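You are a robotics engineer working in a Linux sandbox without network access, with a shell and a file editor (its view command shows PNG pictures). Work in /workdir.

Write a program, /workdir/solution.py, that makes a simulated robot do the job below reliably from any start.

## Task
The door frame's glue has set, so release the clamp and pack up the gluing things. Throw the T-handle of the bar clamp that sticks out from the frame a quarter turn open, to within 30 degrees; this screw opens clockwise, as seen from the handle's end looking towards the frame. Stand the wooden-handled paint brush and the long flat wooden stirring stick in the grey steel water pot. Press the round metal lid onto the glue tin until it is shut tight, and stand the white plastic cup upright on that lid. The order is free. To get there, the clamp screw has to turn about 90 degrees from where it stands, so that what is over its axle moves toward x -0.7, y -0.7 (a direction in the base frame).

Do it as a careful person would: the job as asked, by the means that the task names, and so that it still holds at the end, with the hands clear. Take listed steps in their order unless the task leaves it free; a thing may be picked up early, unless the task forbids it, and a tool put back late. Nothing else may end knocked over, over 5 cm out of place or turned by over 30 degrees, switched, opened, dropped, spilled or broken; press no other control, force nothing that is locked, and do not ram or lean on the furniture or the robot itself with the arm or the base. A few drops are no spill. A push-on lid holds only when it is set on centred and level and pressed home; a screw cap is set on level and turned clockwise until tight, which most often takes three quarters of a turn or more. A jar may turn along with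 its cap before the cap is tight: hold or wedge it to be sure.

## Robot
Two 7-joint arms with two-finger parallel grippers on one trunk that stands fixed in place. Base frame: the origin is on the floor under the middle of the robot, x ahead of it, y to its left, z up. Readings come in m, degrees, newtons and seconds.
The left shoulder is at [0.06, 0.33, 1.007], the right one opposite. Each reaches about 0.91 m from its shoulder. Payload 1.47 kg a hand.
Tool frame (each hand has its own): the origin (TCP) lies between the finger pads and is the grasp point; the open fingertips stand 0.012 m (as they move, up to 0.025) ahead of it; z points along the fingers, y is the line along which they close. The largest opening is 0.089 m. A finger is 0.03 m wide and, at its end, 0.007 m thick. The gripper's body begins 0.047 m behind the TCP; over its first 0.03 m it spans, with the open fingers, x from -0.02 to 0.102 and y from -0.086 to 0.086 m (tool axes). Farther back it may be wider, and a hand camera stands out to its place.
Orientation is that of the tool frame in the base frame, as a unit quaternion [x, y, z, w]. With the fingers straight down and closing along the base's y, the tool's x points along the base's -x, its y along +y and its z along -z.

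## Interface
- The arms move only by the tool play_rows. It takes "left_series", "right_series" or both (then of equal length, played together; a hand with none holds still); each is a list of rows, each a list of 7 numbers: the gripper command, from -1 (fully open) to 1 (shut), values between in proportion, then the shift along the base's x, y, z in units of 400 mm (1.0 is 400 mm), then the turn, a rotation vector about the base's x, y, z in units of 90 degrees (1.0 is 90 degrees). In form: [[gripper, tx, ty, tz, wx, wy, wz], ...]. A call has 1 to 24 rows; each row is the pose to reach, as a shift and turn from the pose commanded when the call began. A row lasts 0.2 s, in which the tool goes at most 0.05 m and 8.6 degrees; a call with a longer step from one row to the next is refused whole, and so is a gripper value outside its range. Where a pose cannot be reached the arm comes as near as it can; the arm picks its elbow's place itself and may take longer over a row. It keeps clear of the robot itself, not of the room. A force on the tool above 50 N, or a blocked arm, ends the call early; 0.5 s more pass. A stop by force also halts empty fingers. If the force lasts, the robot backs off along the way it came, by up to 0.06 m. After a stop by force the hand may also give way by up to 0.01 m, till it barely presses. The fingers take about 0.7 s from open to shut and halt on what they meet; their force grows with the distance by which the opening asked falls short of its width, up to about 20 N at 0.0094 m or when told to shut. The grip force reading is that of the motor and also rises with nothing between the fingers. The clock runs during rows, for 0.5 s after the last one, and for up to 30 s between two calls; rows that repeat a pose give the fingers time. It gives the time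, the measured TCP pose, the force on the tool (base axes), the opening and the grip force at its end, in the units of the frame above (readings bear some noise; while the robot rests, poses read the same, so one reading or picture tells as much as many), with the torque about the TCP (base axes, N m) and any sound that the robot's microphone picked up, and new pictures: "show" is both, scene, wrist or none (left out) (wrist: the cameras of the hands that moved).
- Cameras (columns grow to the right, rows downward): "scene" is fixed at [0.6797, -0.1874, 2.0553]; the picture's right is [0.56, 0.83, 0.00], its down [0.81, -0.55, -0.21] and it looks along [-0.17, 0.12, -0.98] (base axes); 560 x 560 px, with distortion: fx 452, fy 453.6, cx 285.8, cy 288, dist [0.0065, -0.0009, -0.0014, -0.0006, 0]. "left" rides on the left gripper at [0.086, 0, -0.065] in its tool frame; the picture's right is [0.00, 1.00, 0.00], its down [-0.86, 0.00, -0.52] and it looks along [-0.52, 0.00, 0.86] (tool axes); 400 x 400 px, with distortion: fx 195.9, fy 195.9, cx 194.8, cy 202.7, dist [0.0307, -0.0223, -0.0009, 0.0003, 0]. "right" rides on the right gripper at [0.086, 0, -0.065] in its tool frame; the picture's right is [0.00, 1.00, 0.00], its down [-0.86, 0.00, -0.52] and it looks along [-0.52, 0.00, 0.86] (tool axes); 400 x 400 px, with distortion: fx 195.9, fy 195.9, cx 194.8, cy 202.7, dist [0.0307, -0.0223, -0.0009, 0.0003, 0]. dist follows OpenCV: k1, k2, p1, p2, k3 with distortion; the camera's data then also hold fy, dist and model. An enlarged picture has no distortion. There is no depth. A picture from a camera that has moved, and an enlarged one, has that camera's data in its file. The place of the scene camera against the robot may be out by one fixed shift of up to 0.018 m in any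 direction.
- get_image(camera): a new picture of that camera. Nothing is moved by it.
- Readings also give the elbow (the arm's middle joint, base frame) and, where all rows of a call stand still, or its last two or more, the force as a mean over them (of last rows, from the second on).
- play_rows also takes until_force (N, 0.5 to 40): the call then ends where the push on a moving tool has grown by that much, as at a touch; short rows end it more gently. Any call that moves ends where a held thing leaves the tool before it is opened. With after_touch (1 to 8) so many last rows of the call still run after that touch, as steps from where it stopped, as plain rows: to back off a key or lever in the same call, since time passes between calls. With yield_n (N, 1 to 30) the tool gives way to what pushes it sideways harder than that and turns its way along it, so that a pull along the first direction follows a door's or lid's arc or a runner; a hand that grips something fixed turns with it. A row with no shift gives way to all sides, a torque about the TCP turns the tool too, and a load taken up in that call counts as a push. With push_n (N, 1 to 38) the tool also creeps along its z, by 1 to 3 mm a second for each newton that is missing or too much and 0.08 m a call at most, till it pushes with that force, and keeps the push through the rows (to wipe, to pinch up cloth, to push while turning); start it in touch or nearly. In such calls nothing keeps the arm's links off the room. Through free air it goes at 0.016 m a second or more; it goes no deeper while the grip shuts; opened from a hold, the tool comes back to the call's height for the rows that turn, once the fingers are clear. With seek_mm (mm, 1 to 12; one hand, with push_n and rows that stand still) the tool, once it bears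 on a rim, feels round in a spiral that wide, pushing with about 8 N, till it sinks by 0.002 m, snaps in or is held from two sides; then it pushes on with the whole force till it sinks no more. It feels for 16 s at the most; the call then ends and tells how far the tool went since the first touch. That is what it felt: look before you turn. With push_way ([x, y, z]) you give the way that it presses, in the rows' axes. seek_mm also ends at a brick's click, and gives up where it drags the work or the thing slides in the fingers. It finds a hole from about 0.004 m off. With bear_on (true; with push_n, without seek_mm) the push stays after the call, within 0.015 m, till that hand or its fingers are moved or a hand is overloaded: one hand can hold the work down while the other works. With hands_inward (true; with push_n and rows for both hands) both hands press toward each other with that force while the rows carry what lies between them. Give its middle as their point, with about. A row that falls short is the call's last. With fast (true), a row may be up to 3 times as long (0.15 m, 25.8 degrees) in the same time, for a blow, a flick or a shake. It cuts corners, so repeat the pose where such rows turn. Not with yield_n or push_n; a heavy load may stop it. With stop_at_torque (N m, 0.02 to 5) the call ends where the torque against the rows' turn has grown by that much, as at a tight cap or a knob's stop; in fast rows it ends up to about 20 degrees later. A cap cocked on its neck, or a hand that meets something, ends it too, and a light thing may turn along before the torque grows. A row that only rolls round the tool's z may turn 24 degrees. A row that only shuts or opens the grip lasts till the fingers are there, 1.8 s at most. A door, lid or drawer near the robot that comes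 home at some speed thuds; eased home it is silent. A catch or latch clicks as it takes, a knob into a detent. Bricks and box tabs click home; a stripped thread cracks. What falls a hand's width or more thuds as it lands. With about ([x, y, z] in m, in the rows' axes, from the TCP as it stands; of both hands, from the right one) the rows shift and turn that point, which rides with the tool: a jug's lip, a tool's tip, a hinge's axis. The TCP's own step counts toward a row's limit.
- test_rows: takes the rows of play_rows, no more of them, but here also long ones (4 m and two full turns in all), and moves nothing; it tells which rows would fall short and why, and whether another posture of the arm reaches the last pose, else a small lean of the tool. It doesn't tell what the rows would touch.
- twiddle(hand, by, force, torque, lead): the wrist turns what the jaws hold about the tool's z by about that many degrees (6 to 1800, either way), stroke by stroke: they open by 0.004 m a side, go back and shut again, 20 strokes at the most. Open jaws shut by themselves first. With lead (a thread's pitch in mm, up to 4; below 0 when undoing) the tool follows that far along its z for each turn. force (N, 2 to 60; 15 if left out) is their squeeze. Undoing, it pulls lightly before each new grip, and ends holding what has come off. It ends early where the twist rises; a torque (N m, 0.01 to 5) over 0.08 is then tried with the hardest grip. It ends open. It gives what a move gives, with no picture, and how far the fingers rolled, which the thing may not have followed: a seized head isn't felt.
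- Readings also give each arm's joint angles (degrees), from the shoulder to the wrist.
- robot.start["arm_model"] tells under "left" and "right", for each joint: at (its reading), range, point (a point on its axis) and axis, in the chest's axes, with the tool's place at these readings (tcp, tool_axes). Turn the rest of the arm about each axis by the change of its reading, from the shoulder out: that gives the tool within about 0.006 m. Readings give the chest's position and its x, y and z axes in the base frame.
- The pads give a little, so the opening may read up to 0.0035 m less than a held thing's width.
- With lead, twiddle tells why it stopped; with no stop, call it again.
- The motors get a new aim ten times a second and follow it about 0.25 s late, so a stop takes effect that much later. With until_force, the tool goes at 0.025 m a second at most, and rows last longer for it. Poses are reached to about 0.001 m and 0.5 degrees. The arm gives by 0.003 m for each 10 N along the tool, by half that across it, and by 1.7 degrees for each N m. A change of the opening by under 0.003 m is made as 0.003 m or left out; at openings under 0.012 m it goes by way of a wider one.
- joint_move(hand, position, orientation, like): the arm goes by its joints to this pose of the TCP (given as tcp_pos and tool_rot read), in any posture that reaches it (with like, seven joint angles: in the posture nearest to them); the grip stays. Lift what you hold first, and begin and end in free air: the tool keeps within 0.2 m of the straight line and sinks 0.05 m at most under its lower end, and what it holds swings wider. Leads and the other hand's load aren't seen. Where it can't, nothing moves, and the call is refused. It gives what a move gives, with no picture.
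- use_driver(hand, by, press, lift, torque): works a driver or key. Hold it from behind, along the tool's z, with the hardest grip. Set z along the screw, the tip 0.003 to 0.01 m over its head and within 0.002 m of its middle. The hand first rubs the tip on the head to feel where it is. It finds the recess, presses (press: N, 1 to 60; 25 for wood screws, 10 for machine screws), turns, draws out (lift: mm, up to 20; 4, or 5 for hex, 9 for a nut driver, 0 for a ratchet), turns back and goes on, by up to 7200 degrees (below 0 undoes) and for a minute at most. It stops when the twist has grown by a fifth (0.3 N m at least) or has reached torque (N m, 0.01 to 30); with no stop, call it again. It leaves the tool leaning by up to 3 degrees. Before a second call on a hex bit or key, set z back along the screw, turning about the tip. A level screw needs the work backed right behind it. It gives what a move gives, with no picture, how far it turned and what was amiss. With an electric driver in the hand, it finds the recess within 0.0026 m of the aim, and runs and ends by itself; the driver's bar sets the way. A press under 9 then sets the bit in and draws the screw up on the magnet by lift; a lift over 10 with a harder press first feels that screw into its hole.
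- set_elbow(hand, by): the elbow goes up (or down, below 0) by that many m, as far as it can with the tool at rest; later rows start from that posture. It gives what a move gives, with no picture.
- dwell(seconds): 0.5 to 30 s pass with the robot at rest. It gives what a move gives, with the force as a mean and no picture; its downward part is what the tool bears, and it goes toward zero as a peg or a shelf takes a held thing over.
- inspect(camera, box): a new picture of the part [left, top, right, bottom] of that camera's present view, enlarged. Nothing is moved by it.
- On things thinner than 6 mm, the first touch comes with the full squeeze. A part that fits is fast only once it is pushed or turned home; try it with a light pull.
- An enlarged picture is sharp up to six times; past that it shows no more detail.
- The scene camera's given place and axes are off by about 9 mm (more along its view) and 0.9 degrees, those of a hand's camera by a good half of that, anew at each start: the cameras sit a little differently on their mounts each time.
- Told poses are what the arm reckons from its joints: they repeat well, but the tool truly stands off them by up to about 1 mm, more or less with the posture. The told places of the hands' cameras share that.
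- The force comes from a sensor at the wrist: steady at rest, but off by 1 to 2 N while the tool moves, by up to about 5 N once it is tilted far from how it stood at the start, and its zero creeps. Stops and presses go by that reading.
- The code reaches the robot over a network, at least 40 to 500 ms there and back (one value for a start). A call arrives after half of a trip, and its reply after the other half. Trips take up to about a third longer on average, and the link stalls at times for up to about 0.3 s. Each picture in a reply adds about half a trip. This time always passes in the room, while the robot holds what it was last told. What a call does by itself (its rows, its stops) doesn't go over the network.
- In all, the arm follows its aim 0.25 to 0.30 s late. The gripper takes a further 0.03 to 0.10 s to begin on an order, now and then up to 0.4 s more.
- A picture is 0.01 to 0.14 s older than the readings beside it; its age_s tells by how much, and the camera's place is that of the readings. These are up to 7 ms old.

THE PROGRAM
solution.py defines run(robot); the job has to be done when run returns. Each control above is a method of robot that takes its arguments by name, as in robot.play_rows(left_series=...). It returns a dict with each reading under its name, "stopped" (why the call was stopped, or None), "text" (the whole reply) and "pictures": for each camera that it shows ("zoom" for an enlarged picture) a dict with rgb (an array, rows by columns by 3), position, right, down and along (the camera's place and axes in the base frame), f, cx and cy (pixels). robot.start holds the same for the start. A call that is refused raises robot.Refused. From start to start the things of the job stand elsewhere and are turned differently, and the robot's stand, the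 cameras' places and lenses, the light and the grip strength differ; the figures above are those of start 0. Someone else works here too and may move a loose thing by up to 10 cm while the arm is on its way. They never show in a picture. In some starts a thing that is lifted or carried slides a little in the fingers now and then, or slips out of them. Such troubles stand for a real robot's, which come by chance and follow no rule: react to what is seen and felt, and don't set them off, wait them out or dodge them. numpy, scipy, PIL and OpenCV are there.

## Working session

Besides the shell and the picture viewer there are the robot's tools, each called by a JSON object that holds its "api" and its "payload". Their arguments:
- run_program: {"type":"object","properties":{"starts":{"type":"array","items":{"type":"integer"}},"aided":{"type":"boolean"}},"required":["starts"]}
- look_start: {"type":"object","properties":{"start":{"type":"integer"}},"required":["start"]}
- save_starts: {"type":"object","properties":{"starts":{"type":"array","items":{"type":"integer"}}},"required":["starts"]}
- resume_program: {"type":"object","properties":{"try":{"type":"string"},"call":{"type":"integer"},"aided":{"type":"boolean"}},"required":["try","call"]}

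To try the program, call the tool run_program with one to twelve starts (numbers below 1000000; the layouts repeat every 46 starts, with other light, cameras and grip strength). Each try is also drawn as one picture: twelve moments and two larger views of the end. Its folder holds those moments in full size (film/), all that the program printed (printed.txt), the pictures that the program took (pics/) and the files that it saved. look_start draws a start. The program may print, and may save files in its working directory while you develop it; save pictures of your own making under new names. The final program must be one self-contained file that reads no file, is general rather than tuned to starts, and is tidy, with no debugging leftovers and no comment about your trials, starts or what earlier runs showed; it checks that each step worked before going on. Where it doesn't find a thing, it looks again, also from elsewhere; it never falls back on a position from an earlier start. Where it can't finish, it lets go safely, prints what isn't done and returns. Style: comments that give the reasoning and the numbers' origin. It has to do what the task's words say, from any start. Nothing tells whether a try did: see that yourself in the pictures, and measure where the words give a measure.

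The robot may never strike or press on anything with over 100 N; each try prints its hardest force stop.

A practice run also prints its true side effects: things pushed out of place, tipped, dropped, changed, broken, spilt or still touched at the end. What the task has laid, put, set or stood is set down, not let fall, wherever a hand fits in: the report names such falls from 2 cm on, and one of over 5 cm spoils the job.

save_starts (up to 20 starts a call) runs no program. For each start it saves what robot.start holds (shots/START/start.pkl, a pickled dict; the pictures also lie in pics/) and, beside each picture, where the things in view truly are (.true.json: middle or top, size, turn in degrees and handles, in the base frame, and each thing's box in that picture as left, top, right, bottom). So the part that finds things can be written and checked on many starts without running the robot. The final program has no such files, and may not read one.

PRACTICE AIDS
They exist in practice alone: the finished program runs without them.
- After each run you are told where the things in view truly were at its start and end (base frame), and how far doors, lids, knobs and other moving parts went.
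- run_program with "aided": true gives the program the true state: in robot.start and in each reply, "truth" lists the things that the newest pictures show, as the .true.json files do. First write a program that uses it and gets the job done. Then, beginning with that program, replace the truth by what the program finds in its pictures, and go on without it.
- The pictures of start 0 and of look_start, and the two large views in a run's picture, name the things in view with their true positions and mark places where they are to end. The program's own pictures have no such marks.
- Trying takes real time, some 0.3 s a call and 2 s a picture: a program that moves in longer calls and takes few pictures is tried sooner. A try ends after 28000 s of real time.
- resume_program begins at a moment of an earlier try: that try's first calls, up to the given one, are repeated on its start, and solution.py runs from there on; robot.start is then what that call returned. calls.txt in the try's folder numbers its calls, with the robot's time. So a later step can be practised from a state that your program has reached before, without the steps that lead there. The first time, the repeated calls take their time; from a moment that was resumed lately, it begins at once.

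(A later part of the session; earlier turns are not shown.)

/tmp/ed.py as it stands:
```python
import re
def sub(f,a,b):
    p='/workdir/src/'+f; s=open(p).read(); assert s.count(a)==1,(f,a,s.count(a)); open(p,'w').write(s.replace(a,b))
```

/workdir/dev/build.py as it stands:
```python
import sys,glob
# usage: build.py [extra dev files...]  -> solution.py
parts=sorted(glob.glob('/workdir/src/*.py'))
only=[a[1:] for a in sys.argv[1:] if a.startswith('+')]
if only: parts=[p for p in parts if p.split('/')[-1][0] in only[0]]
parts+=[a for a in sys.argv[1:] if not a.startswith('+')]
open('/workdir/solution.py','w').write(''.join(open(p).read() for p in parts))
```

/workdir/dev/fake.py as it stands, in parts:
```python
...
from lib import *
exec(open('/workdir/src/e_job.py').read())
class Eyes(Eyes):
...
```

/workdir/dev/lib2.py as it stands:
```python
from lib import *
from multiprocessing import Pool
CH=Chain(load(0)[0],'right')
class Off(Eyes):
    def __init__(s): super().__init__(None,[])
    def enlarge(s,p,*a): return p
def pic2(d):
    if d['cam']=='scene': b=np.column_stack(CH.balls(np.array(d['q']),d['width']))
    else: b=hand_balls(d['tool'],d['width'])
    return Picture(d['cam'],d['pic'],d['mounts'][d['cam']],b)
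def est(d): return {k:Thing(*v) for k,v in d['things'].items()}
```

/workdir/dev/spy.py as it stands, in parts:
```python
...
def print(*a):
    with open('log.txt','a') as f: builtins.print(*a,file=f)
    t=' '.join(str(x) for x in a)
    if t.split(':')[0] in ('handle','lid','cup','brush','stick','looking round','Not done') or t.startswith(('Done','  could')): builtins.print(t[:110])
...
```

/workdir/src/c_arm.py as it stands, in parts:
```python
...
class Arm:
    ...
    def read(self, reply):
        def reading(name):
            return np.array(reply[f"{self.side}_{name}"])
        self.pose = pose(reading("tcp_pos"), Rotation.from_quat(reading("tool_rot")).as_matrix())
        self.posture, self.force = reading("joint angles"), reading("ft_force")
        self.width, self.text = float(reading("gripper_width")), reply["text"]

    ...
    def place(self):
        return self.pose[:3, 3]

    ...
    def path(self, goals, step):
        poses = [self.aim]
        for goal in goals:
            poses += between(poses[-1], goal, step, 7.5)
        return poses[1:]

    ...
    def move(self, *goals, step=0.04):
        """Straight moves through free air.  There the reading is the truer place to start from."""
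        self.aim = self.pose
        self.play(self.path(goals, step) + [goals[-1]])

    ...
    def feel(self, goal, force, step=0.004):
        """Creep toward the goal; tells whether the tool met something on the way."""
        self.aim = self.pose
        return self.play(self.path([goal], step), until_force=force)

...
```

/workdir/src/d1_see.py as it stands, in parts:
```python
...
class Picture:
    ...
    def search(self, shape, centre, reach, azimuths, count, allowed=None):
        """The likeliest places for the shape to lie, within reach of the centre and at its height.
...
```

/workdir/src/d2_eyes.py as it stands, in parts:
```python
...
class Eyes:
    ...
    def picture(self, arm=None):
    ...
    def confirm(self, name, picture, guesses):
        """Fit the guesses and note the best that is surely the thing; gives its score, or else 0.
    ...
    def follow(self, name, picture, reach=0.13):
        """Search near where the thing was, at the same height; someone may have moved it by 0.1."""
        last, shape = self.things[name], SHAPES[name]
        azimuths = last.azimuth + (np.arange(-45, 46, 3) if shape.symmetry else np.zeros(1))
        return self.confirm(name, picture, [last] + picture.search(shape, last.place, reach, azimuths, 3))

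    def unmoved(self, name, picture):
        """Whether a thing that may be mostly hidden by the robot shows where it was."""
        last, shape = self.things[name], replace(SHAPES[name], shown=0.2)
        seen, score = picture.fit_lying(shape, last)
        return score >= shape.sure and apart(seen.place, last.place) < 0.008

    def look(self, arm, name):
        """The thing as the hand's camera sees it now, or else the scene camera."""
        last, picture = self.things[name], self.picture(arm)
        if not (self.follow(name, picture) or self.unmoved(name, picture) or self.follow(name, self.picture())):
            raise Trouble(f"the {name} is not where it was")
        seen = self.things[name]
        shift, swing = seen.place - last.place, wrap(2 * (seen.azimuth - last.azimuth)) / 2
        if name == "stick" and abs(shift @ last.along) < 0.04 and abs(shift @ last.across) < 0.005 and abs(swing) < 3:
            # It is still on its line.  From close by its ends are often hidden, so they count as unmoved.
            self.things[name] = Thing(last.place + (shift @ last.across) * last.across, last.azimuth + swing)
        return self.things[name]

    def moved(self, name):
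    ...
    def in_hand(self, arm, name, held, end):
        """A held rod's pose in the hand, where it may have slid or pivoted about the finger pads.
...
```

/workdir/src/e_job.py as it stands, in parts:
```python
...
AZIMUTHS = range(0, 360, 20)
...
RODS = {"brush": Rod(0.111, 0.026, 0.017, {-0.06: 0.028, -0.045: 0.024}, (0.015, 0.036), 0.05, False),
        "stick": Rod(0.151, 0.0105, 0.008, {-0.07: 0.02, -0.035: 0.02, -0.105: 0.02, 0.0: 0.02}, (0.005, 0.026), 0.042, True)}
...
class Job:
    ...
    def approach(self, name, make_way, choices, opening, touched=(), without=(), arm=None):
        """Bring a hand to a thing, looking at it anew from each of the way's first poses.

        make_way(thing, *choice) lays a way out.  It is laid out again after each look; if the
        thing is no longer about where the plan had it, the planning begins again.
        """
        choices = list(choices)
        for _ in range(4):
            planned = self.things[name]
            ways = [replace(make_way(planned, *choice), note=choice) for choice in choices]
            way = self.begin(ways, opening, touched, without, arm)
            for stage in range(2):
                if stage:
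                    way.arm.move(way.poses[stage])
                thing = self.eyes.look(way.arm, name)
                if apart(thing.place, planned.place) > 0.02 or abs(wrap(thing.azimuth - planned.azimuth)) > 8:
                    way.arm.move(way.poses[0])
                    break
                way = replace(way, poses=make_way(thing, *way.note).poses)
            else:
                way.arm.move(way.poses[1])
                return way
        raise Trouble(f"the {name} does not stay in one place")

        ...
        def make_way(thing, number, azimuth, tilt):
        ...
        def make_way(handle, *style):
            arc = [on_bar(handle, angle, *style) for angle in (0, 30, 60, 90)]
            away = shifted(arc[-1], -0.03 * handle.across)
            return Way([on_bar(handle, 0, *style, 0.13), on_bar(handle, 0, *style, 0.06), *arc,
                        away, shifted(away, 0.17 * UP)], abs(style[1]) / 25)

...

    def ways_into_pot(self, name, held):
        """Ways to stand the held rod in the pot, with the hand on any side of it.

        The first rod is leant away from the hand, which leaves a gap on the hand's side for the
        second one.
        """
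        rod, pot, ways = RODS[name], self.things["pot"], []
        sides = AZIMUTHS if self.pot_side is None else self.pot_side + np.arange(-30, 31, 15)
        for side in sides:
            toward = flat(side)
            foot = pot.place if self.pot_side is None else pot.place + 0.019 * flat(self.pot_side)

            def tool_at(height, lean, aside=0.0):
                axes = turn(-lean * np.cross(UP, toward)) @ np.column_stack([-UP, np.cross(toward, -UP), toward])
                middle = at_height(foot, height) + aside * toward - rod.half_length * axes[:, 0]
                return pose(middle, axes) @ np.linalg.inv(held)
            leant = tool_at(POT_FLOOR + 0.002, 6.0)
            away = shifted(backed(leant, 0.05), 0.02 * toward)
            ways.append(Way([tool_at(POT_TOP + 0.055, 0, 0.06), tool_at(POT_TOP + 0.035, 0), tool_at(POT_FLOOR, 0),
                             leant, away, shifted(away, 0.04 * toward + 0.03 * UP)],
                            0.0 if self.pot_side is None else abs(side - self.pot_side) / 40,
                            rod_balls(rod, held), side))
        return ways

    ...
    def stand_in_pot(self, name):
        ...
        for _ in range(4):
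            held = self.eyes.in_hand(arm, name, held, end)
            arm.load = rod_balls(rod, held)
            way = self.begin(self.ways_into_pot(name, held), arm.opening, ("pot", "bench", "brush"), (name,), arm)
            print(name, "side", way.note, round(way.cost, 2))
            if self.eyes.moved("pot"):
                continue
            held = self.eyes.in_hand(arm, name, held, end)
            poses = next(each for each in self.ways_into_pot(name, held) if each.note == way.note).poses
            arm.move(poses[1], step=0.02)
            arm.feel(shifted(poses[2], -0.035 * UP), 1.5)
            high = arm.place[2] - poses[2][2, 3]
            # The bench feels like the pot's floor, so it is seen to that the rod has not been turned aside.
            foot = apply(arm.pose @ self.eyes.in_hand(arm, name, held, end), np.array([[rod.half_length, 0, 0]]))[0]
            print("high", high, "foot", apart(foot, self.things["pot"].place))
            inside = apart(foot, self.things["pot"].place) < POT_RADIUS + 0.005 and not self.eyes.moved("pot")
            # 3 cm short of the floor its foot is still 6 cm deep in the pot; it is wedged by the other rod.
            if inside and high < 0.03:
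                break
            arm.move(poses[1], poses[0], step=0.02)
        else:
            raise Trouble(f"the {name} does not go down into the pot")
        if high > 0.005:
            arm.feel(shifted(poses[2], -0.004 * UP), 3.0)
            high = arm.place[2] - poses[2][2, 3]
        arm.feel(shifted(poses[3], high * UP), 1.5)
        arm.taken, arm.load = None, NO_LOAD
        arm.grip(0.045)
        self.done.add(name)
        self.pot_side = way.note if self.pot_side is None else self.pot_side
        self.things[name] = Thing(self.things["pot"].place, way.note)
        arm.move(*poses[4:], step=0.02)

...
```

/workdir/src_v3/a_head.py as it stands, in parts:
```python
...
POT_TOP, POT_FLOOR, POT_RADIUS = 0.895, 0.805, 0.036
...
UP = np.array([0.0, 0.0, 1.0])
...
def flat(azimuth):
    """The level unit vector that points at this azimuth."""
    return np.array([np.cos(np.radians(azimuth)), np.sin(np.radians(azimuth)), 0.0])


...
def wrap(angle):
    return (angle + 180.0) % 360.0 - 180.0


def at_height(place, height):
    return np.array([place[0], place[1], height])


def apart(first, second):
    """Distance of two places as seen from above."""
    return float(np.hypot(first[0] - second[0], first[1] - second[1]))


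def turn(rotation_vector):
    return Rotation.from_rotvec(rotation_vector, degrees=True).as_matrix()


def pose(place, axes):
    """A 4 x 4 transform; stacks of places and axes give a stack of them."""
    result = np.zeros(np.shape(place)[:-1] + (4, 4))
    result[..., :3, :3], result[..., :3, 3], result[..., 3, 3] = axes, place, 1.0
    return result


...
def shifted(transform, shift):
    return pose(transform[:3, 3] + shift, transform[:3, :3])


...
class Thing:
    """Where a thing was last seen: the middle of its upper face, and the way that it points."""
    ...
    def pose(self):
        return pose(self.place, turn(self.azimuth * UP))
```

```bash
cd /workdir; cat > dev/rep.sh <<'E'
# usage: rep.sh 019   (only what is out of the ordinary)
for d in $(ls -d /workdir/runs/$1_start* | sort -V); do echo "== ${d##*/} $(tail -1 $d/calls.txt | cut -d' ' -f1,2) $(grep '^high' $d/log.txt | awk '{printf "h%.0f/f%.0f ",$2*1000,$4*1000}') $(grep '    bar' $d/log.txt | awk '{printf "b%s ",$2}') lid$(grep -c '^stroke lid' $d/log.txt)"; grep -v "^survey\|stands .* True\|^press\|heard: snap\| side \|held .* same\|^before\|not seen\| grasp \|^high\|^    bar\|^stroke lid\|^drag " $d/log.txt | grep -v " err " | grep -v "MOVED tin lid.*w 0.0[12]\|MOVED.*w 0.04[45]" | sed 's/; the commanded pose is now the measured one//; s/ \+/ /g' | cut -c1-${2:-170}; grep WRONG $d/log.txt | head -3; done
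E
bash dev/rep.sh 022
```

```text
== 022_start105 270 345.1 h-4/f1 h-35/f20  b8.0 b92.0  lid2
 #138 play_rows ['stopped in row 6 (right hand): the held thing left the tool']
stroke brush (3, 75, 15) [0.05 0.03 0. ] -0.002 6.2
 #184(183) MOVED paint brush [ 0.045 -0.806 0.808] -> [ 0.085 -0.795 0.808] rel [-0.042 0.012 0.01 ] -> [-0.036 -0.003 0.013] tilt 0 yaw 64.0 w 0.0197
 #203(202) MOVED paint brush [ 0.36 -0.823 1.288] -> [ 0.345 -0.643 1.064] rel [0.055 0. 0.036] -> [ 0.052 -0. 0.038] tilt 42 yaw 43.0 w 0.0288
 #204(203) MOVED paint brush [ 0.345 -0.643 1.064] -> [ 0.202 -0.513 1.067] rel [ 0.052 -0. 0.038] -> [0.048 0. 0.041] tilt 96 yaw -175.0 w 0.0283
 held brush changed prior [ 0.2095 -0.5129 1.0613] new [ 0.204 -0.5137 1.0648] true [0.202, -0.513, 1.067] w 0.0283
 #231(230) MOVED stirring stick [ 0.335 -0.917 0.804] -> [ 0.374 -0.873 0.804] rel [ 0.004 -0.026 0.159] -> [-0.021 0.003 0.062] tilt 0 yaw -133.0 w 0.042
 #232(231) MOVED stirring stick [ 0.374 -0.873 0.804] -> [ 0.383 -0.864 0.804] rel [-0.021 0.003 0.062] -> [-0.032 0.002 0.056] tilt 0 yaw -133.0 w 0.042
 #233(232) MOVED stirring stick [ 0.383 -0.864 0.804] -> [ 0.396 -0.85 0.804] rel [-0.032 0.002 0.056] -> [-0.073 -0.026 0.114] tilt 0 yaw -133.0 w 0.042
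 held stick changed prior [ 0.3772 -0.8707 0.9143] new [ 0.3711 -0.8776 0.9129] true [0.396, -0.85, 0.914] w 0.0199
 #247(246) MOVED stirring stick [ 0.396 -0.85 0.914] -> [ 0.425 -0.696 1.146] rel [0.026 0. 0.045] -> [0.022 0. 0.048] tilt 26 yaw -69.0 w 0.0199
 held stick changed prior [ 0.2278 -0.5121 1.1014] new [ 0.2194 -0.5133 1.0949] true [0.226, -0.513, 1.141] w 0.0199
 #260(259) MOVED paint brush [ 0.15 -0.512 0.914] -> [ 0.128 -0.511 0.91 ] rel [0.055 0. 0.095] -> [0.054 0.001 0.102] tilt 72 yaw -4.0 w 0.0199
    #232 right stick err 9.4 0.9 0.0 az -0.1 s 0.95 WRONG
== 022_start107 287 358.4 h-4/f20 h-1/f29  b8.0 b92.0  lid3
 #171(170) MOVED glue cup [ 0.639 -0.471 0.838] -> [ 0.623 -0.559 0.838] rel [-0.016 0.001 0.157] -> [-0.074 0.058 0.056] tilt 0 yaw -172.0 w 0.0889
cup: the cup is not where it was
 held brush changed prior [ 0.3232 -0.5878 1.0609] new [ 0.3184 -0.5892 1.0593] true [0.318, -0.59, 1.061] w 0.0293
 held brush changed prior [ 0.2631 -0.5883 0.9121] new [ 0.2567 -0.5879 0.9081] true [0.263, -0.588, 0.914] w 0.0293
 held stick changed prior [ 0.2813 -0.5879 0.9553] new [ 0.2826 -0.5869 0.9556] true [0.282, -0.587, 0.955] w 0.0203
== 022_start109 273 315.6 h-3/f22 h1/f19  b2.0 b92.0  lid2
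 #151 play_rows ['stopped in row 7 (right hand): the held thing left the tool']
 held brush changed prior [ 0.5061 -0.4106 0.9133] new [ 0.5073 -0.4023 0.9103] true [0.506, -0.411, 0.914] w 0.0283
 #261(260) MOVED paint brush [ 0.506 -0.392 0.908] -> [ 0.508 -0.394 0.91 ] rel [0.148 0.003 0.061] -> [0.118 0.002 0.059] tilt 74 yaw -93.0 w 0.0192
== 022_start111 290 442.0 h-11/f10 h7/f19  b2.0 b86.0  lid3
stroke brush (3, 105, 15) [-0.05 0.03 0. ] -0.002 2.7
 #195(194) MOVED paint brush [ 0.682 -0.556 0.808] -> [ 0.648 -0.525 0.808] rel [-0.042 -0.012 0.01 ] -> [-0.035 -0.022 0.013] tilt 0 yaw -160.0 w 0.02
 held brush changed prior [ 0.6472 -0.5256 0.9174] new [ 0.6489 -0.5233 0.9132] true [0.647, -0.525, 0.917] w 0.03
 #212 joint_move REFUSED it found no way there; nothing moved
 #214(213) MOVED paint brush [ 0.647 -0.524 0.917] -> [ 0.645 -0.437 1.054] rel [0.06 0.002 0.017] -> [0.057 0.001 0.023] tilt 36 yaw -34.0 w 0.0292
 #217(216) MOVED paint brush [ 0.62 -0.462 1.046] -> [ 0.541 -0.421 1.065] rel [0.057 0.001 0.023] -> [0.054 0. 0.023] tilt 93 yaw -139.0 w 0.0284
 #223(222) MOVED paint brush [ 0.511 -0.473 1.045] -> [ 0.512 -0.473 0.958] rel [ 0.054 -0. 0.023] -> [0.048 0. 0.022] tilt 93 yaw -136.0 w 0.0272
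 held brush changed prior [ 0.5136 -0.472 0.9046] new [ 0.5121 -0.4725 0.9106] true [0.512, -0.473, 0.914] w 0.0272
 #247(246) MOVED stirring stick [ 0.774 -0.333 0.804] -> [ 0.803 -0.289 0.804] rel [ 0.008 -0.027 0.161] -> [ 0.014 -0.046 0.083] tilt 0 yaw 124.0 w 0.042
 #263 joint_move REFUSED it found no way there; nothing moved
 #265(264) MOVED stirring stick [ 0.803 -0.289 0.915] -> [ 0.537 -0.397 1.097] rel [0.053 0. 0.059] -> [0.056 0. 0.061] tilt 90 yaw -16.0 w 0.0188
 #272(271) MOVED paint brush [ 0.504 -0.483 0.914] -> [ 0.502 -0.487 0.913] rel [ 0.181 -0.011 0.168] -> [ 0.097 -0.011 0.126] tilt 82 yaw 55.0 w 0.0188
== 022_start161 267 349.9 h-3/f13 h3/f19  b8.0 b80.0  lid3
 held brush changed prior [ 0.4652 -0.353 0.9129] new [ 0.4636 -0.3476 0.9134] true [0.465, -0.352, 0.914] w 0.0291
== 022_start162 286 414.1 h-9/f16 h-1/f18  b2.0 b92.0  lid3
 #203(202) MOVED paint brush [ 0.441 -0.469 0.971] -> [ 0.372 -0.508 1.069] rel [0.047 0.001 0.051] -> [0.043 0.002 0.05 ] tilt 107 yaw -176.0 w 0.0283
 held brush changed prior [ 0.5019 -0.4521 1.0609] new [ 0.503 -0.4549 1.0624] true [0.503, -0.455, 1.064] w 0.0283
 #210(209) MOVED paint brush [ 0.503 -0.455 1.064] -> [ 0.47 -0.504 1.049] rel [0.042 0.002 0.05 ] -> [0.037 0.001 0.047] tilt 90 yaw 140.0 w 0.0268
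 held brush changed prior [ 0.471 -0.5044 0.9067] new [ 0.4668 -0.5083 0.9118] true [0.47, -0.503, 0.915] w 0.0268
stroke stick (9, -105, 15) [-0. -0.11 0. ] -0.002 3.3
 #239(238) MOVED stirring stick [ 0.733 -0.343 0.804] -> [ 0.699 -0.423 0.804] rel [-0.029 0.008 0.017] -> [-0.03 -0.031 0.019] tilt 0 yaw 143.0 w 0.0195
 #259 joint_move REFUSED it found no way there; nothing moved
    #39 right frame err 10.6 -1.5 0.0 az -0.1 s 0.78 WRONG
== 022_start163 259 328.8 h-2/f1 h-1/f28  b8.0 b92.0  lid2
 #234 joint_move REFUSED it found no way there; nothing moved
 held stick changed prior [ 0.0698 -0.5591 0.9547] new [ 0.0703 -0.563 0.958 ] true [0.07, -0.561, 0.955] w 0.0187
== 022_start164 257 316.6 h-2/f8 h-0/f18  b2.0 b92.0  lid2
 held brush changed prior [ 0.3965 -0.286 0.914 ] new [ 0.3933 -0.2854 0.9123] true [0.397, -0.286, 0.914] w 0.0255
== 022_start165 291 386.4 h-2/f1 h-2/f26  b8.0 b80.0  lid3
stroke brush (2, -105, 0) [-0.05 -0.03 0. ] -0.002 3.5
 #203(202) MOVED paint brush [ 0.663 -0.453 0.808] -> [ 0.629 -0.481 0.808] rel [-0.046 0.012 0.017] -> [-0.035 0.018 0.019] tilt 0 yaw 155.0 w 0.0195
stroke brush (7, -105, 0) [0.03 0.05 0. ] -0.002 4.3
 #214(213) MOVED paint brush [ 0.629 -0.481 0.808] -> [ 0.657 -0.441 0.808] rel [ 0.045 -0.013 0.017] -> [ 0.038 -0.005 0.019] tilt 0 yaw 134.0 w 0.0195
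 held brush changed prior [ 0.6566 -0.4407 0.9177] new [ 0.6569 -0.4437 0.9128] true [0.656, -0.442, 0.918] w 0.03
 held brush changed prior [ 0.4983 -0.4028 1.0608] new [ 0.498 -0.4045 1.0588] true [0.499, -0.407, 1.059] w 0.03
 #244(243) MOVED paint brush [ 0.489 -0.346 0.914] -> [ 0.486 -0.335 0.922] rel [ 0.06 -0.002 0.017] -> [ 0.053 -0. 0.017] tilt 86 yaw -92.0 w 0.0283
 held stick changed prior [ 0.4912 -0.3632 0.9537] new [ 0.4911 -0.3657 0.9491] true [0.491, -0.363, 0.955] w 0.0199
== 022_start166 310 381.3 h-2/f15 h95/f19 h95/f19 h95/f18 h8/f19  b2.0 b92.0  lid2
stroke stick (7, 90, 30) [-0.11 0. 0. ] -0.002 2.7
 #192(191) MOVED stirring stick [ 0.831 -0.483 0.804] -> [ 0.73 -0.473 0.804] rel [-0.03 0.001 0.013] -> [-0.027 -0.007 0.017] tilt 0 yaw -101.0 w 0.0204
 held brush changed prior [ 0.4604 -0.3097 0.9139] new [ 0.4602 -0.3039 0.9118] true [0.459, -0.311, 0.914] w 0.0284
 held stick changed prior [ 0.7087 -0.4507 0.9142] new [ 0.7087 -0.4459 0.9116] true [0.709, -0.451, 0.914] w 0.0204
 held stick changed prior [ 0.4447 -0.3879 1.1009] new [ 0.444 -0.3901 1.1044] true [0.445, -0.392, 1.095] w 0.0204
== 022_start167 254 305.1 h-5/f0 h-0/f19  b2.0 b86.0  lid2
 held brush changed prior [ 0.6523 -0.4843 0.9182] new [ 0.653 -0.4855 0.9133] true [0.653, -0.482, 0.918] w 0.03
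 held brush changed prior [ 0.5343 -0.4718 1.0619] new [ 0.5325 -0.4754 1.0597] true [0.531, -0.473, 1.062] w 0.03
== 022_start168 279 402.8 h-1/f9 h1/f19  b-4.0 b92.0  lid2
 held brush changed prior [ 0.5273 -0.4991 0.9148] new [ 0.5292 -0.5025 0.9136] true [0.527, -0.499, 0.914] w 0.0293
```

```bash
cd /workdir; cat > /tmp/e3.py <<'E'
exec(open('/tmp/ed.py').read())
sub('d2_eyes.py','''        return self.confirm(name, picture, [last] + picture.search(shape, last.place, reach, azimuths, 3))
''','''        guesses = picture.search(shape, last.place, reach, azimuths, 3)
        if name == "stick":     # from close by both ends may be hidden; then it has not moved lengthwise
            guesses = [replace(each, place=each.place + ((last.place - each.place) @ each.along) * each.along)
                       for each in guesses]
        return self.confirm(name, picture, [last] + guesses)
''')
sub('d2_eyes.py','''        seen = self.things[name]
        shift, swing = seen.place - last.place, wrap(2 * (seen.azimuth - last.azimuth)) / 2
        if name == "stick" and abs(shift @ last.along) < 0.04 and abs(shift @ last.across) < 0.005 and abs(swing) < 3:
            # It is still on its line.  From close by its ends are often hidden, so they count as unmoved.
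            self.things[name] = Thing(last.place + (shift @ last.across) * last.across, last.azimuth + swing)
        return self.things[name]
''','''        seen = self.things[name]
        if name == "stick":     # which end is the pointed one is better seen from afar
            seen.azimuth = last.azimuth + wrap(2 * (seen.azimuth - last.azimuth)) / 2
        return seen
''')
sub('e_job.py','''        """Bring a hand to a thing, looking at it anew from each of the way's first poses.

        make_way(thing, *choice) lays a way out.  It is laid out again after each look; if the
        thing is no longer about where the plan had it, the planning begins again.
        """''','''        """Bring a hand to a way's second pose, close by a thing that two looks in a row show at rest.

        make_way(thing, *choice) lays a way out.  It is laid out again after each look; if the
        thing is no longer about where the plan had it, the planning begins again.
        """''')
sub('e_job.py','''            for stage in range(2):
                if stage:
                    way.arm.move(way.poses[stage])
                thing = self.eyes.look(way.arm, name)
                if apart(thing.place, planned.place) > 0.02 or abs(wrap(thing.azimuth - planned.azimuth)) > 8:
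                    way.arm.move(way.poses[0])
                    break
                way = replace(way, poses=make_way(thing, *way.note).poses)
            else:
                way.arm.move(way.poses[1])
                return way
''','''            for looks in range(5):
                last, thing = self.things[name], self.eyes.look(way.arm, name)
                if apart(thing.place, planned.place) > 0.02 or abs(wrap(thing.azimuth - planned.azimuth)) > 8:
                    break
                way = replace(way, poses=make_way(thing, *way.note).poses)
                way.arm.move(way.poses[1])
                if looks and apart(thing.place, last.place) < 0.004:
                    return way
            way.arm.move(way.poses[0])
''')
sub('e_job.py','''    def ways_into_pot(self, name, held):
        """Ways to stand the held rod in the pot, with the hand on any side of it.

        The first rod is leant away from the hand, which leaves a gap on the hand's side for the
        second one.
        """
        rod, pot, ways = RODS[name], self.things["pot"], []
        sides = AZIMUTHS if self.pot_side is None else self.pot_side + np.arange(-30, 31, 15)
        for side in sides:
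            toward = flat(side)
            foot = pot.place if self.pot_side is None else pot.place + 0.019 * flat(self.pot_side)

            def tool_at(height, lean, aside=0.0):
                axes = turn(-lean * np.cross(UP, toward)) @ np.column_stack([-UP, np.cross(toward, -UP), toward])
                middle = at_height(foot, height) + aside * toward - rod.half_length * axes[:, 0]
                return pose(middle, axes) @ np.linalg.inv(held)
''','''    def ways_into_pot(self, name, held, nudge=0.0):
        """Ways to stand the held rod in the pot, with the hand on any side and nudged toward that side.

        The first rod is leant away from the hand.  That leaves a gap for the second one, whose
        middle is 12 mm to the hand's side at the rim, and 20 mm at the floor.
        """
        rod, pot, ways = RODS[name], self.things["pot"], []
        sides = AZIMUTHS if self.pot_side is None else self.pot_side + np.arange(-30, 31, 15)
        for side in sides:
            toward = flat(side)

            def tool_at(height, lean, aside=0.0):
                foot = at_height(pot.place, height) + (aside + nudge) * toward
                if self.pot_side is not None:
                    foot += (0.02 - 0.09 * (height - POT_FLOOR)) * flat(self.pot_side)
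                axes = turn(-lean * np.cross(UP, toward)) @ np.column_stack([-UP, np.cross(toward, -UP), toward])
                return pose(foot - rod.half_length * axes[:, 0], axes) @ np.linalg.inv(held)
''')
sub('e_job.py','''        for _ in range(4):
            held = self.eyes.in_hand(arm, name, held, end)
''','''        # A rod that has pivoted unseen between the pads misses toward the hand, or away from it.
        for nudge in (0.0, -0.009, 0.009, -0.018, 0.0):
            held = self.eyes.in_hand(arm, name, held, end)
''')
sub('e_job.py','''            poses = next(each for each in self.ways_into_pot(name, held) if each.note == way.note).poses''',
'''            poses = next(each for each in self.ways_into_pot(name, held, nudge) if each.note == way.note).poses''')
sub('e_job.py','''        if high > 0.005:
            arm.feel(shifted(poses[2], -0.004 * UP), 3.0)
            high = arm.place[2] - poses[2][2, 3]
        arm.feel(shifted(poses[3], high * UP), 1.5)
''','''        if high > 0.005:
            arm.feel(shifted(poses[2], -0.004 * UP), 3.0)
        arm.feel(shifted(poses[3], (arm.pose - poses[2])[:3, 3]), 1.5)
''')
E
python3 /tmp/e3.py
cat > /tmp/t1.py <<'E'
import sys; sys.path.insert(0,'/workdir/dev')
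from lib2 import *
def one(f):
    d=P(f); t=d['all'].get('stirring stick')
    if not t or t['centre'][2]>0.806 or 'stick' not in d['things']: return None
    th=Thing(at_height(t['centre'],0.808),t['yaw'])
    if apart(d['tool'][:3,3],th.place)>0.14 or d['tool'][2,3]>0.97: return None
    p=pic2(d); out=[]
    for off in (0,0.025,-0.025):
        E=Off(); E.things['stick']=Thing(th.place+off*th.along,th.azimuth); s=E.follow('stick',p); e=(E.things['stick'].place-th.place)*1000
        out+=[s,e@th.along]
    return f[14:30]+f[-28:-22],d['tool'][2,3],out
with Pool(2) as pool: R=[r for r in pool.map(one,G('02[02]_*/L*right_picture_look.pkl')) if r]
print(len(R))
for r in R:
    if np.abs(r[2][1::2]).max()>5 or min(r[2][::2])<.7: print(r[0],round(r[1],3),np.round(r[2],2))
E
OMP_NUM_THREADS=1 python3 /tmp/t1.py
```

```text
78
020_start103/L24/L241_ 0.865 [ 0.94  0.31  0.8  22.89  0.94  0.33]
020_start109/L27/L270_ 0.864 [  0.     0.     0.7   22.22   0.   -25.  ]
020_start111/L16/L165_ 0.919 [  0.   0.   0.  25.   0. -25.]
020_start95/L176/L176_ 0.926 [ 0.93  1.93  0.85 19.33  0.93  1.84]
020_start95/L245/L245_ 0.938 [ 0.96  3.49  0.85 26.95  0.96  3.42]
022_start105/L23/L232_ 0.869 [0.95 9.58 0.96 9.47 0.95 9.53]
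022_start105/L23/L238_ 0.868 [ 0.96  1.43  0.88 10.85  0.96  1.34]
022_start111/L16/L163_ 0.92 [  0.   0.   0.  25.   0. -25.]
022_start162/L16/L165_ 0.926 [ 0.74 -5.3   0.74 -5.7   0.75 -5.67]
022_start163/L16/L160_ 0.926 [ 0.95 19.7   0.95 19.74  0.88 -9.86]
022_start165/L25/L258_ 0.937 [ 0.99  2.36  0.89 21.2   0.98  1.98]
022_start166/L23/L234_ 0.937 [ 0.92 -3.62  0.85 18.97  0.92 -3.51]
022_start167/L15/L156_ 0.918 [  0.   0.   0.  25.   0. -25.]
```

```bash
cd /workdir; python3 dev/fake.py 4 7 34 | cut -c1-40; python3 dev/build.py dev/spy.py
```

```text
4 ok 9s 2997 cal5 r:2.0(30,-15,90) r:0.8
7 ok 9s 3017 cal5 r:2.1(30,-15,90) r:0.7
34 ok 9s 2833 cal5 r:0.6(30,0.0,-90) r:0
```

{"api": "run_program", "payload": {"starts": [169,170,171,172,173,175,176,177,179,181,182,183], "aided": true}}

```text
start 169: the program ran to its end; ended at 403 s after 288 calls; force stops 0; side effects: none; picture: runs/023_start169/film.png
truly, at the start (base frame, m): clamp screw middle [0.495, 0.322, 0.824], turned to -0.0 degrees (shut -5400.0, open 1980.0); paint brush middle [0.641, -0.311, 0.808], turned 76.0 degrees; brush water pot middle [0.452, -0.366, 0.847], turned 130.0 degrees; glue tin middle [0.543, -0.164, 0.869], turned 125.0 degrees; stirring stick middle [0.821, -0.483, 0.804], turned 94.0 degrees; glue cup middle [0.843, -0.212, 0.838], turned -140.0 degrees; tin lid middle [0.665, -0.085, 0.847], turned 45.0 degrees; tape measure middle [0.354, -0.396, 0.833], turned 85.0 degrees; clamp jaw middle [0.678, 0.137, 0.784], slid to -0.0 (shut -0.06, open 0.022)
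truly, at the end (base frame, m): clamp screw middle [0.496, 0.321, 0.824], turned to 91.7 degrees (shut -5400.0, open 1980.0); paint brush middle [0.458, -0.387, 0.908], turned 104.0 degrees; brush water pot middle [0.453, -0.367, 0.847], turned 130.0 degrees; glue tin middle [0.543, -0.164, 0.869], turned 125.0 degrees; stirring stick middle [0.492, -0.373, 0.943], turned -29.0 degrees; glue cup middle [0.542, -0.164, 0.98], turned -139.0 degrees; tin lid middle [0.543, -0.164, 0.938], turned 40.0 degrees
truly, parts that move: clamp screw turns from -5400 (shut) to 1980 (open) degrees: -0 at the start, -0 to 91.7 on the way, 91.7 at the end; clamp jaw slides from -60 (shut) to 22 (open) mm: -0 at the start, -0 to 1 on the way, 1 at the end

start 170: the program ran to its end; ended at 343 s after 288 calls; force stops 0; side effects: none; picture: runs/023_start170/film.png
truly, at the start (base frame, m): clamp screw middle [0.495, 0.322, 0.824], turned to -0.0 degrees (shut -5400.0, open 1980.0); paint brush middle [0.503, -0.173, 0.808], turned -2.0 degrees; brush water pot middle [0.514, -0.418, 0.847], turned -96.0 degrees; glue tin middle [0.65, -0.284, 0.869], turned -121.0 degrees; stirring stick middle [0.813, -0.444, 0.804], turned -69.0 degrees; glue cup middle [0.812, -0.193, 0.838], turned 78.0 degrees; tin lid middle [0.665, -0.085, 0.847], turned 45.0 degrees; tape measure middle [0.354, -0.396, 0.833], turned 85.0 degrees
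truly, at the end (base frame, m): clamp screw middle [0.496, 0.321, 0.824], turned to 88.6 degrees (shut -5400.0, open 1980.0); paint brush middle [0.529, -0.433, 0.908], turned 136.0 degrees; brush water pot middle [0.514, -0.418, 0.847], turned -95.0 degrees; glue tin middle [0.65, -0.284, 0.869], turned -121.0 degrees; stirring stick middle [0.497, -0.456, 0.94], turned 84.0 degrees; glue cup middle [0.65, -0.283, 0.98], turned 78.0 degrees; tin lid middle [0.65, -0.284, 0.938], turned 52.0 degrees
truly, parts that move: clamp screw turns from -5400 (shut) to 1980 (open) degrees: -0 at the start, -0 to 88.6 on the way, 88.6 at the end; clamp jaw slides from -60 (shut) to 22 (open) mm: -0 at the start, -0 to 1 on the way, 1 at the end

start 171: the program ran to its end; ended at 317 s after 273 calls; force stops 0; side effects: none; picture: runs/023_start171/film.png
truly, at the start (base frame, m): clamp screw middle [0.495, 0.322, 0.824], turned to -0.0 degrees (shut -5400.0, open 1980.0); paint brush middle [0.658, -0.401, 0.808], turned -73.0 degrees; brush water pot middle [0.498, -0.46, 0.847], turned 178.0 degrees; glue tin middle [0.478, -0.173, 0.869], turned 146.0 degrees; stirring stick middle [0.735, -0.287, 0.804], turned 125.0 degrees; glue cup middle [0.87, -0.284, 0.838], turned -42.0 degrees; tin lid middle [0.665, -0.085, 0.847], turned 45.0 degrees; tape measure middle [0.354, -0.396, 0.833], turned 85.0 degrees
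truly, at the end (base frame, m): clamp screw middle [0.496, 0.321, 0.824], turned to 92.0 degrees (shut -5400.0, open 1980.0); paint brush middle [0.511, -0.478, 0.908], turned 125.0 degrees; brush water pot middle [0.499, -0.461, 0.847], turned 178.0 degrees; glue tin middle [0.478, -0.172, 0.869], turned 146.0 degrees; stirring stick middle [0.538, -0.451, 0.943], turned -6.0 degrees; glue cup middle [0.477, -0.173, 0.98], turned -42.0 degrees; tin lid middle [0.478, -0.172, 0.938], turned 45.0 degrees
truly, parts that move: clamp screw turns from -5400 (shut) to 1980 (open) degrees: -0 at the start, -0 to 92 on the way, 92 at the end; clamp jaw slides from -60 (shut) to 22 (open) mm: -0 at the start, -0 to 1 on the way, 1 at the end

start 172: the program ran to its end; ended at 363 s after 298 calls; force stops 0; side effects: none; picture: runs/023_start172/film.png
truly, at the start (base frame, m): clamp screw middle [0.577, -0.172, 0.824], turned to -0.0 degrees (shut -5400.0, open 1980.0); paint brush middle [0.15, -0.71, 0.808], turned 90.0 degrees; brush water pot middle [0.067, -0.778, 0.847], turned 80.0 degrees; glue tin middle [0.279, -0.587, 0.869], turned 5.0 degrees; stirring stick middle [0.278, -0.929, 0.804], turned 34.0 degrees; glue cup middle [0.437, -0.722, 0.838], turned 38.0 degrees; tin lid middle [0.41, -0.58, 0.847], turned 0.0 degrees; clamp jaw middle [0.576, -0.433, 0.784], slid to -0.0 (shut -0.06, open 0.022)
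truly, at the end (base frame, m): clamp screw middle [0.577, -0.173, 0.824], turned to 89.5 degrees (shut -5400.0, open 1980.0); paint brush middle [0.082, -0.79, 0.909], turned 142.0 degrees; brush water pot middle [0.067, -0.778, 0.847], turned 80.0 degrees; glue tin middle [0.279, -0.586, 0.869], turned 5.0 degrees; stirring stick middle [0.101, -0.76, 0.944], turned 6.0 degrees; glue cup middle [0.278, -0.585, 0.98], turned 41.0 degrees; tin lid middle [0.279, -0.586, 0.938], turned -18.0 degrees; tape measure middle [-0.055, -0.564, 0.833], turned 60.0 degrees; red pencil middle [-0.083, -0.787, 0.803], turned 70.0 degrees; cotton rag middle [-0.248, -0.638, 0.801], its own corners [[-0.347, -0.773, 0.801], [-0.113, -0.729, 0.801], [-0.153, -0.511, 0.801], [-0.386, -0.555, 0.801]], 100% lying open
truly, parts that move: clamp screw turns from -5400 (shut) to 1980 (open) degrees: -0 at the start, -0 to 89.5 on the way, 89.5 at the end; clamp jaw slides from -60 (shut) to 22 (open) mm: -0 at the start, -0 to 1 on the way, 1 at the end

start 173: the program ran to its end; ended at 379 s after 253 calls; force stops 0; side effects: none; picture: runs/023_start173/film.png
truly, at the start (base frame, m): clamp screw middle [0.46, 0.286, 0.824], turned to -0.0 degrees (shut -5400.0, open 1980.0); paint brush middle [0.597, -0.43, 0.808], turned 84.0 degrees; brush water pot middle [0.367, -0.31, 0.847], turned -106.0 degrees; glue tin middle [0.504, -0.213, 0.869], turned 50.0 degrees; stirring stick middle [0.721, -0.34, 0.804], turned 135.0 degrees; glue cup middle [0.821, -0.305, 0.838], turned 135.0 degrees; tin lid middle [0.629, -0.12, 0.847], turned 45.0 degrees; tape measure middle [0.318, -0.431, 0.833], turned 85.0 degrees
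truly, at the end (base frame, m): clamp screw middle [0.46, 0.286, 0.824], turned to 89.8 degrees (shut -5400.0, open 1980.0); paint brush middle [0.354, -0.293, 0.908], turned -54.0 degrees; brush water pot middle [0.367, -0.31, 0.847], turned -106.0 degrees; glue tin middle [0.504, -0.213, 0.869], turned 50.0 degrees; stirring stick middle [0.328, -0.319, 0.943], turned 172.0 degrees; glue cup middle [0.505, -0.211, 0.98], turned 131.0 degrees; tin lid middle [0.504, -0.213, 0.938], turned 45.0 degrees; cotton rag middle [0.204, -0.627, 0.801], its own corners [[0.231, -0.792, 0.801], [0.364, -0.595, 0.801], [0.182, -0.469, 0.801], [0.049, -0.666, 0.801]], 100% lying open
truly, parts that move: clamp screw turns from -5400 (shut) to 1980 (open) degrees: -0 at the start, -0 to 89.8 on the way, 89.8 at the end; clamp jaw slides from -60 (shut) to 22 (open) mm: -0 at the start, -0 to 1 on the way, 1 at the end

start 175: the program ran to its end; ended at 373 s after 274 calls; force stops 0; side effects: none; picture: runs/023_start175/film.png
truly, at the start (base frame, m): clamp screw middle [0.495, 0.322, 0.824], turned to -0.0 degrees (shut -5400.0, open 1980.0); paint brush middle [0.676, -0.405, 0.808], turned -124.0 degrees; brush water pot middle [0.497, -0.468, 0.847], turned 116.0 degrees; glue tin middle [0.442, -0.303, 0.869], turned -158.0 degrees; stirring stick middle [0.786, -0.438, 0.804], turned -145.0 degrees; glue cup middle [0.843, -0.226, 0.838], turned -18.0 degrees; tin lid middle [0.665, -0.085, 0.847], turned 45.0 degrees; tape measure middle [0.354, -0.396, 0.833], turned 85.0 degrees
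truly, at the end (base frame, m): clamp screw middle [0.496, 0.321, 0.824], turned to 87.2 degrees (shut -5400.0, open 1980.0); paint brush middle [0.5, -0.448, 0.909], turned -100.0 degrees; brush water pot middle [0.497, -0.467, 0.847], turned 116.0 degrees; glue tin middle [0.442, -0.303, 0.869], turned -158.0 degrees; stirring stick middle [0.502, -0.449, 0.949], turned 76.0 degrees; glue cup middle [0.443, -0.303, 0.98], turned -18.0 degrees; tin lid middle [0.442, -0.303, 0.938], turned 38.0 degrees
truly, parts that move: clamp screw turns from -5400 (shut) to 1980 (open) degrees: -0 at the start, -0 to 87.2 on the way, 87.2 at the end; clamp jaw slides from -60 (shut) to 22 (open) mm: -0 at the start, -0 to 1 on the way, 1 at the end

start 176: the program ran to its end; ended at 411 s after 257 calls; force stops 0; side effects: none; picture: runs/023_start176/film.png
truly, at the start (base frame, m): clamp screw middle [0.495, 0.322, 0.824], turned to -0.0 degrees (shut -5400.0, open 1980.0); paint brush middle [0.614, -0.448, 0.808], turned -145.0 degrees; brush water pot middle [0.489, -0.402, 0.847], turned -156.0 degrees; glue tin middle [0.554, -0.184, 0.869], turned 40.0 degrees; stirring stick middle [0.848, -0.498, 0.804], turned 34.0 degrees; glue cup middle [0.696, -0.234, 0.838], turned 173.0 degrees; tin lid middle [0.665, -0.085, 0.847], turned 45.0 degrees; tape measure middle [0.354, -0.396, 0.833], turned 85.0 degrees; clamp jaw middle [0.678, 0.137, 0.784], slid to -0.0 (shut -0.06, open 0.022)
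truly, at the end (base frame, m): clamp screw middle [0.496, 0.321, 0.824], turned to 89.2 degrees (shut -5400.0, open 1980.0); paint brush middle [0.485, -0.381, 0.908], turned -79.0 degrees; brush water pot middle [0.489, -0.402, 0.847], turned -156.0 degrees; glue tin middle [0.554, -0.184, 0.869], turned 40.0 degrees; stirring stick middle [0.525, -0.38, 0.94], turned -132.0 degrees; glue cup middle [0.556, -0.183, 0.98], turned 173.0 degrees; tin lid middle [0.554, -0.184, 0.938], turned 47.0 degrees
truly, parts that move: clamp screw turns from -5400 (shut) to 1980 (open) degrees: -0 at the start, -0 to 89.2 on the way, 89.2 at the end; clamp jaw slides from -60 (shut) to 22 (open) mm: -0 at the start, -0 to 1 on the way, 1 at the end

start 177: the program ran to its end; ended at 318 s after 264 calls; force stops 0; side effects: none; picture: runs/023_start177/film.png
truly, at the start (base frame, m): clamp screw middle [0.46, 0.286, 0.824], turned to -0.0 degrees (shut -5400.0, open 1980.0); paint brush middle [0.539, -0.482, 0.808], turned 108.0 degrees; brush water pot middle [0.381, -0.311, 0.847], turned -82.0 degrees; glue tin middle [0.473, -0.223, 0.869], turned 130.0 degrees; stirring stick middle [0.693, -0.431, 0.804], turned 147.0 degrees; glue cup middle [0.811, -0.319, 0.838], turned -17.0 degrees; tin lid middle [0.629, -0.12, 0.847], turned 45.0 degrees; tape measure middle [0.318, -0.431, 0.833], turned 85.0 degrees
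truly, at the end (base frame, m): clamp screw middle [0.46, 0.286, 0.824], turned to 89.8 degrees (shut -5400.0, open 1980.0); paint brush middle [0.369, -0.292, 0.908], turned -58.0 degrees; brush water pot middle [0.38, -0.31, 0.847], turned -83.0 degrees; glue tin middle [0.473, -0.223, 0.869], turned 130.0 degrees; stirring stick middle [0.34, -0.315, 0.943], turned 168.0 degrees; glue cup middle [0.473, -0.224, 0.98], turned -17.0 degrees; tin lid middle [0.473, -0.223, 0.938], turned 43.0 degrees; cotton rag middle [0.204, -0.627, 0.801], its own corners [[0.231, -0.792, 0.801], [0.364, -0.595, 0.801], [0.182, -0.469, 0.801], [0.049, -0.666, 0.801]], 100% lying open
truly, parts that move: clamp screw turns from -5400 (shut) to 1980 (open) degrees: -0 at the start, -0 to 89.8 on the way, 89.8 at the end; clamp jaw slides from -60 (shut) to 22 (open) mm: -0 at the start, -0 to 1 on the way, 1 at the end
stick: right arm: stopped in row 6 (right hand): the held thing left the tool; the commanded pose is now the m

start 179: the program ran to its end; ended at 374 s after 300 calls; force stops 0; side effects: none; picture: runs/023_start179/film.png
truly, at the start (base frame, m): clamp screw middle [0.495, 0.322, 0.824], turned to -0.0 degrees (shut -5400.0, open 1980.0); paint brush middle [0.682, -0.464, 0.808], turned 69.0 degrees; brush water pot middle [0.467, -0.324, 0.847], turned -90.0 degrees; glue tin middle [0.572, -0.18, 0.869], turned -51.0 degrees; stirring stick middle [0.81, -0.343, 0.804], turned 135.0 degrees; glue cup middle [0.806, -0.195, 0.838], turned -48.0 degrees; tin lid middle [0.665, -0.085, 0.847], turned 45.0 degrees; tape measure middle [0.354, -0.396, 0.833], turned 85.0 degrees
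truly, at the end (base frame, m): clamp screw middle [0.496, 0.321, 0.824], turned to 91.4 degrees (shut -5400.0, open 1980.0); paint brush middle [0.464, -0.304, 0.909], turned -82.0 degrees; brush water pot middle [0.467, -0.324, 0.847], turned -90.0 degrees; glue tin middle [0.572, -0.18, 0.869], turned -51.0 degrees; stirring stick middle [0.429, -0.313, 0.944], turned 141.0 degrees; glue cup middle [0.573, -0.18, 0.98], turned -47.0 degrees; tin lid middle [0.572, -0.18, 0.938], turned 50.0 degrees
truly, parts that move: clamp screw turns from -5400 (shut) to 1980 (open) degrees: -0 at the start, -0 to 91.4 on the way, 91.4 at the end; clamp jaw slides from -60 (shut) to 22 (open) mm: -0 at the start, -0 to 1 on the way, 1 at the end
cup: the cup is not where it was

start 181: the program ran to its end; ended at 312 s after 270 calls; force stops 0; side effects: none; picture: runs/023_start181/film.png
truly, at the start (base frame, m): clamp screw middle [0.495, 0.322, 0.824], turned to -0.0 degrees (shut -5400.0, open 1980.0); paint brush middle [0.572, -0.465, 0.808], turned -51.0 degrees; brush water pot middle [0.486, -0.288, 0.847], turned -34.0 degrees; glue tin middle [0.566, -0.173, 0.869], turned -40.0 degrees; stirring stick middle [0.773, -0.367, 0.804], turned 161.0 degrees; glue cup middle [0.824, -0.226, 0.838], turned 32.0 degrees; tin lid middle [0.665, -0.085, 0.847], turned 45.0 degrees; tape measure middle [0.354, -0.396, 0.833], turned 85.0 degrees
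truly, at the end (base frame, m): clamp screw middle [0.496, 0.321, 0.824], turned to 91.3 degrees (shut -5400.0, open 1980.0); paint brush middle [0.491, -0.268, 0.909], turned -104.0 degrees; brush water pot middle [0.486, -0.288, 0.847], turned -34.0 degrees; glue tin middle [0.566, -0.173, 0.869], turned -40.0 degrees; stirring stick middle [0.455, -0.263, 0.944], turned 119.0 degrees; glue cup middle [0.568, -0.173, 0.98], turned 32.0 degrees; tin lid middle [0.566, -0.173, 0.938], turned 52.0 degrees
truly, parts that move: clamp screw turns from -5400 (shut) to 1980 (open) degrees: -0 at the start, -0 to 91.3 on the way, 91.3 at the end; clamp jaw slides from -60 (shut) to 22 (open) mm: -0 at the start, -0 to 1 on the way, 1 at the end

start 182: the program ran to its end; ended at 335 s after 254 calls; force stops 0; side effects: none; picture: runs/023_start182/film.png
truly, at the start (base frame, m): clamp screw middle [0.495, 0.322, 0.824], turned to -0.0 degrees (shut -5400.0, open 1980.0); paint brush middle [0.614, -0.383, 0.808], turned -158.0 degrees; brush water pot middle [0.431, -0.318, 0.847], turned 45.0 degrees; glue tin middle [0.476, -0.204, 0.869], turned 132.0 degrees; stirring stick middle [0.789, -0.48, 0.804], turned 43.0 degrees; glue cup middle [0.798, -0.184, 0.838], turned 33.0 degrees; tin lid middle [0.665, -0.085, 0.847], turned 45.0 degrees; tape measure middle [0.354, -0.396, 0.833], turned 85.0 degrees
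truly, at the end (base frame, m): clamp screw middle [0.496, 0.321, 0.824], turned to 90.3 degrees (shut -5400.0, open 1980.0); paint brush middle [0.42, -0.3, 0.908], turned -58.0 degrees; brush water pot middle [0.431, -0.318, 0.847], turned 45.0 degrees; glue tin middle [0.476, -0.205, 0.869], turned 132.0 degrees; stirring stick middle [0.457, -0.286, 0.94], turned -111.0 degrees; glue cup middle [0.477, -0.203, 0.98], turned 34.0 degrees; tin lid middle [0.476, -0.205, 0.938], turned 47.0 degrees
truly, parts that move: clamp screw turns from -5400 (shut) to 1980 (open) degrees: -0 at the start, -0 to 90.3 on the way, 90.3 at the end; clamp jaw slides from -60 (shut) to 22 (open) mm: -0 at the start, -0 to 1 on the way, 1 at the end

start 183: the program ran to its end; ended at 420 s after 302 calls; force stops 0; side effects: none; picture: runs/023_start183/film.png
truly, at the start (base frame, m): clamp screw middle [0.495, 0.322, 0.824], turned to -0.0 degrees (shut -5400.0, open 1980.0); paint brush middle [0.716, -0.281, 0.808], turned -145.0 degrees; brush water pot middle [0.522, -0.426, 0.847], turned 56.0 degrees; glue tin middle [0.447, -0.214, 0.869], turned -52.0 degrees; stirring stick middle [0.732, -0.517, 0.804], turned 39.0 degrees; glue cup middle [0.867, -0.297, 0.838], turned -44.0 degrees; tin lid middle [0.665, -0.085, 0.847], turned 45.0 degrees; tape measure middle [0.354, -0.396, 0.833], turned 85.0 degrees
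truly, at the end (base frame, m): clamp screw middle [0.496, 0.321, 0.824], turned to 89.3 degrees (shut -5400.0, open 1980.0); paint brush middle [0.526, -0.403, 0.908], turned -101.0 degrees; brush water pot middle [0.523, -0.424, 0.847], turned 56.0 degrees; glue tin middle [0.447, -0.214, 0.869], turned -52.0 degrees; stirring stick middle [0.488, -0.402, 0.943], turned 128.0 degrees; glue cup middle [0.449, -0.214, 0.98], turned -44.0 degrees; tin lid middle [0.447, -0.214, 0.938], turned 46.0 degrees
truly, parts that move: clamp screw turns from -5400 (shut) to 1980 (open) degrees: -0 at the start, -0 to 89.3 on the way, 89.3 at the end; clamp jaw slides from -60 (shut) to 22 (open) mm: -0 at the start, -0 to 1 on the way, 1 at the end
stick: right arm: stopped in row 5 (right hand): the held thing left the tool; the commanded pose is now the m
```

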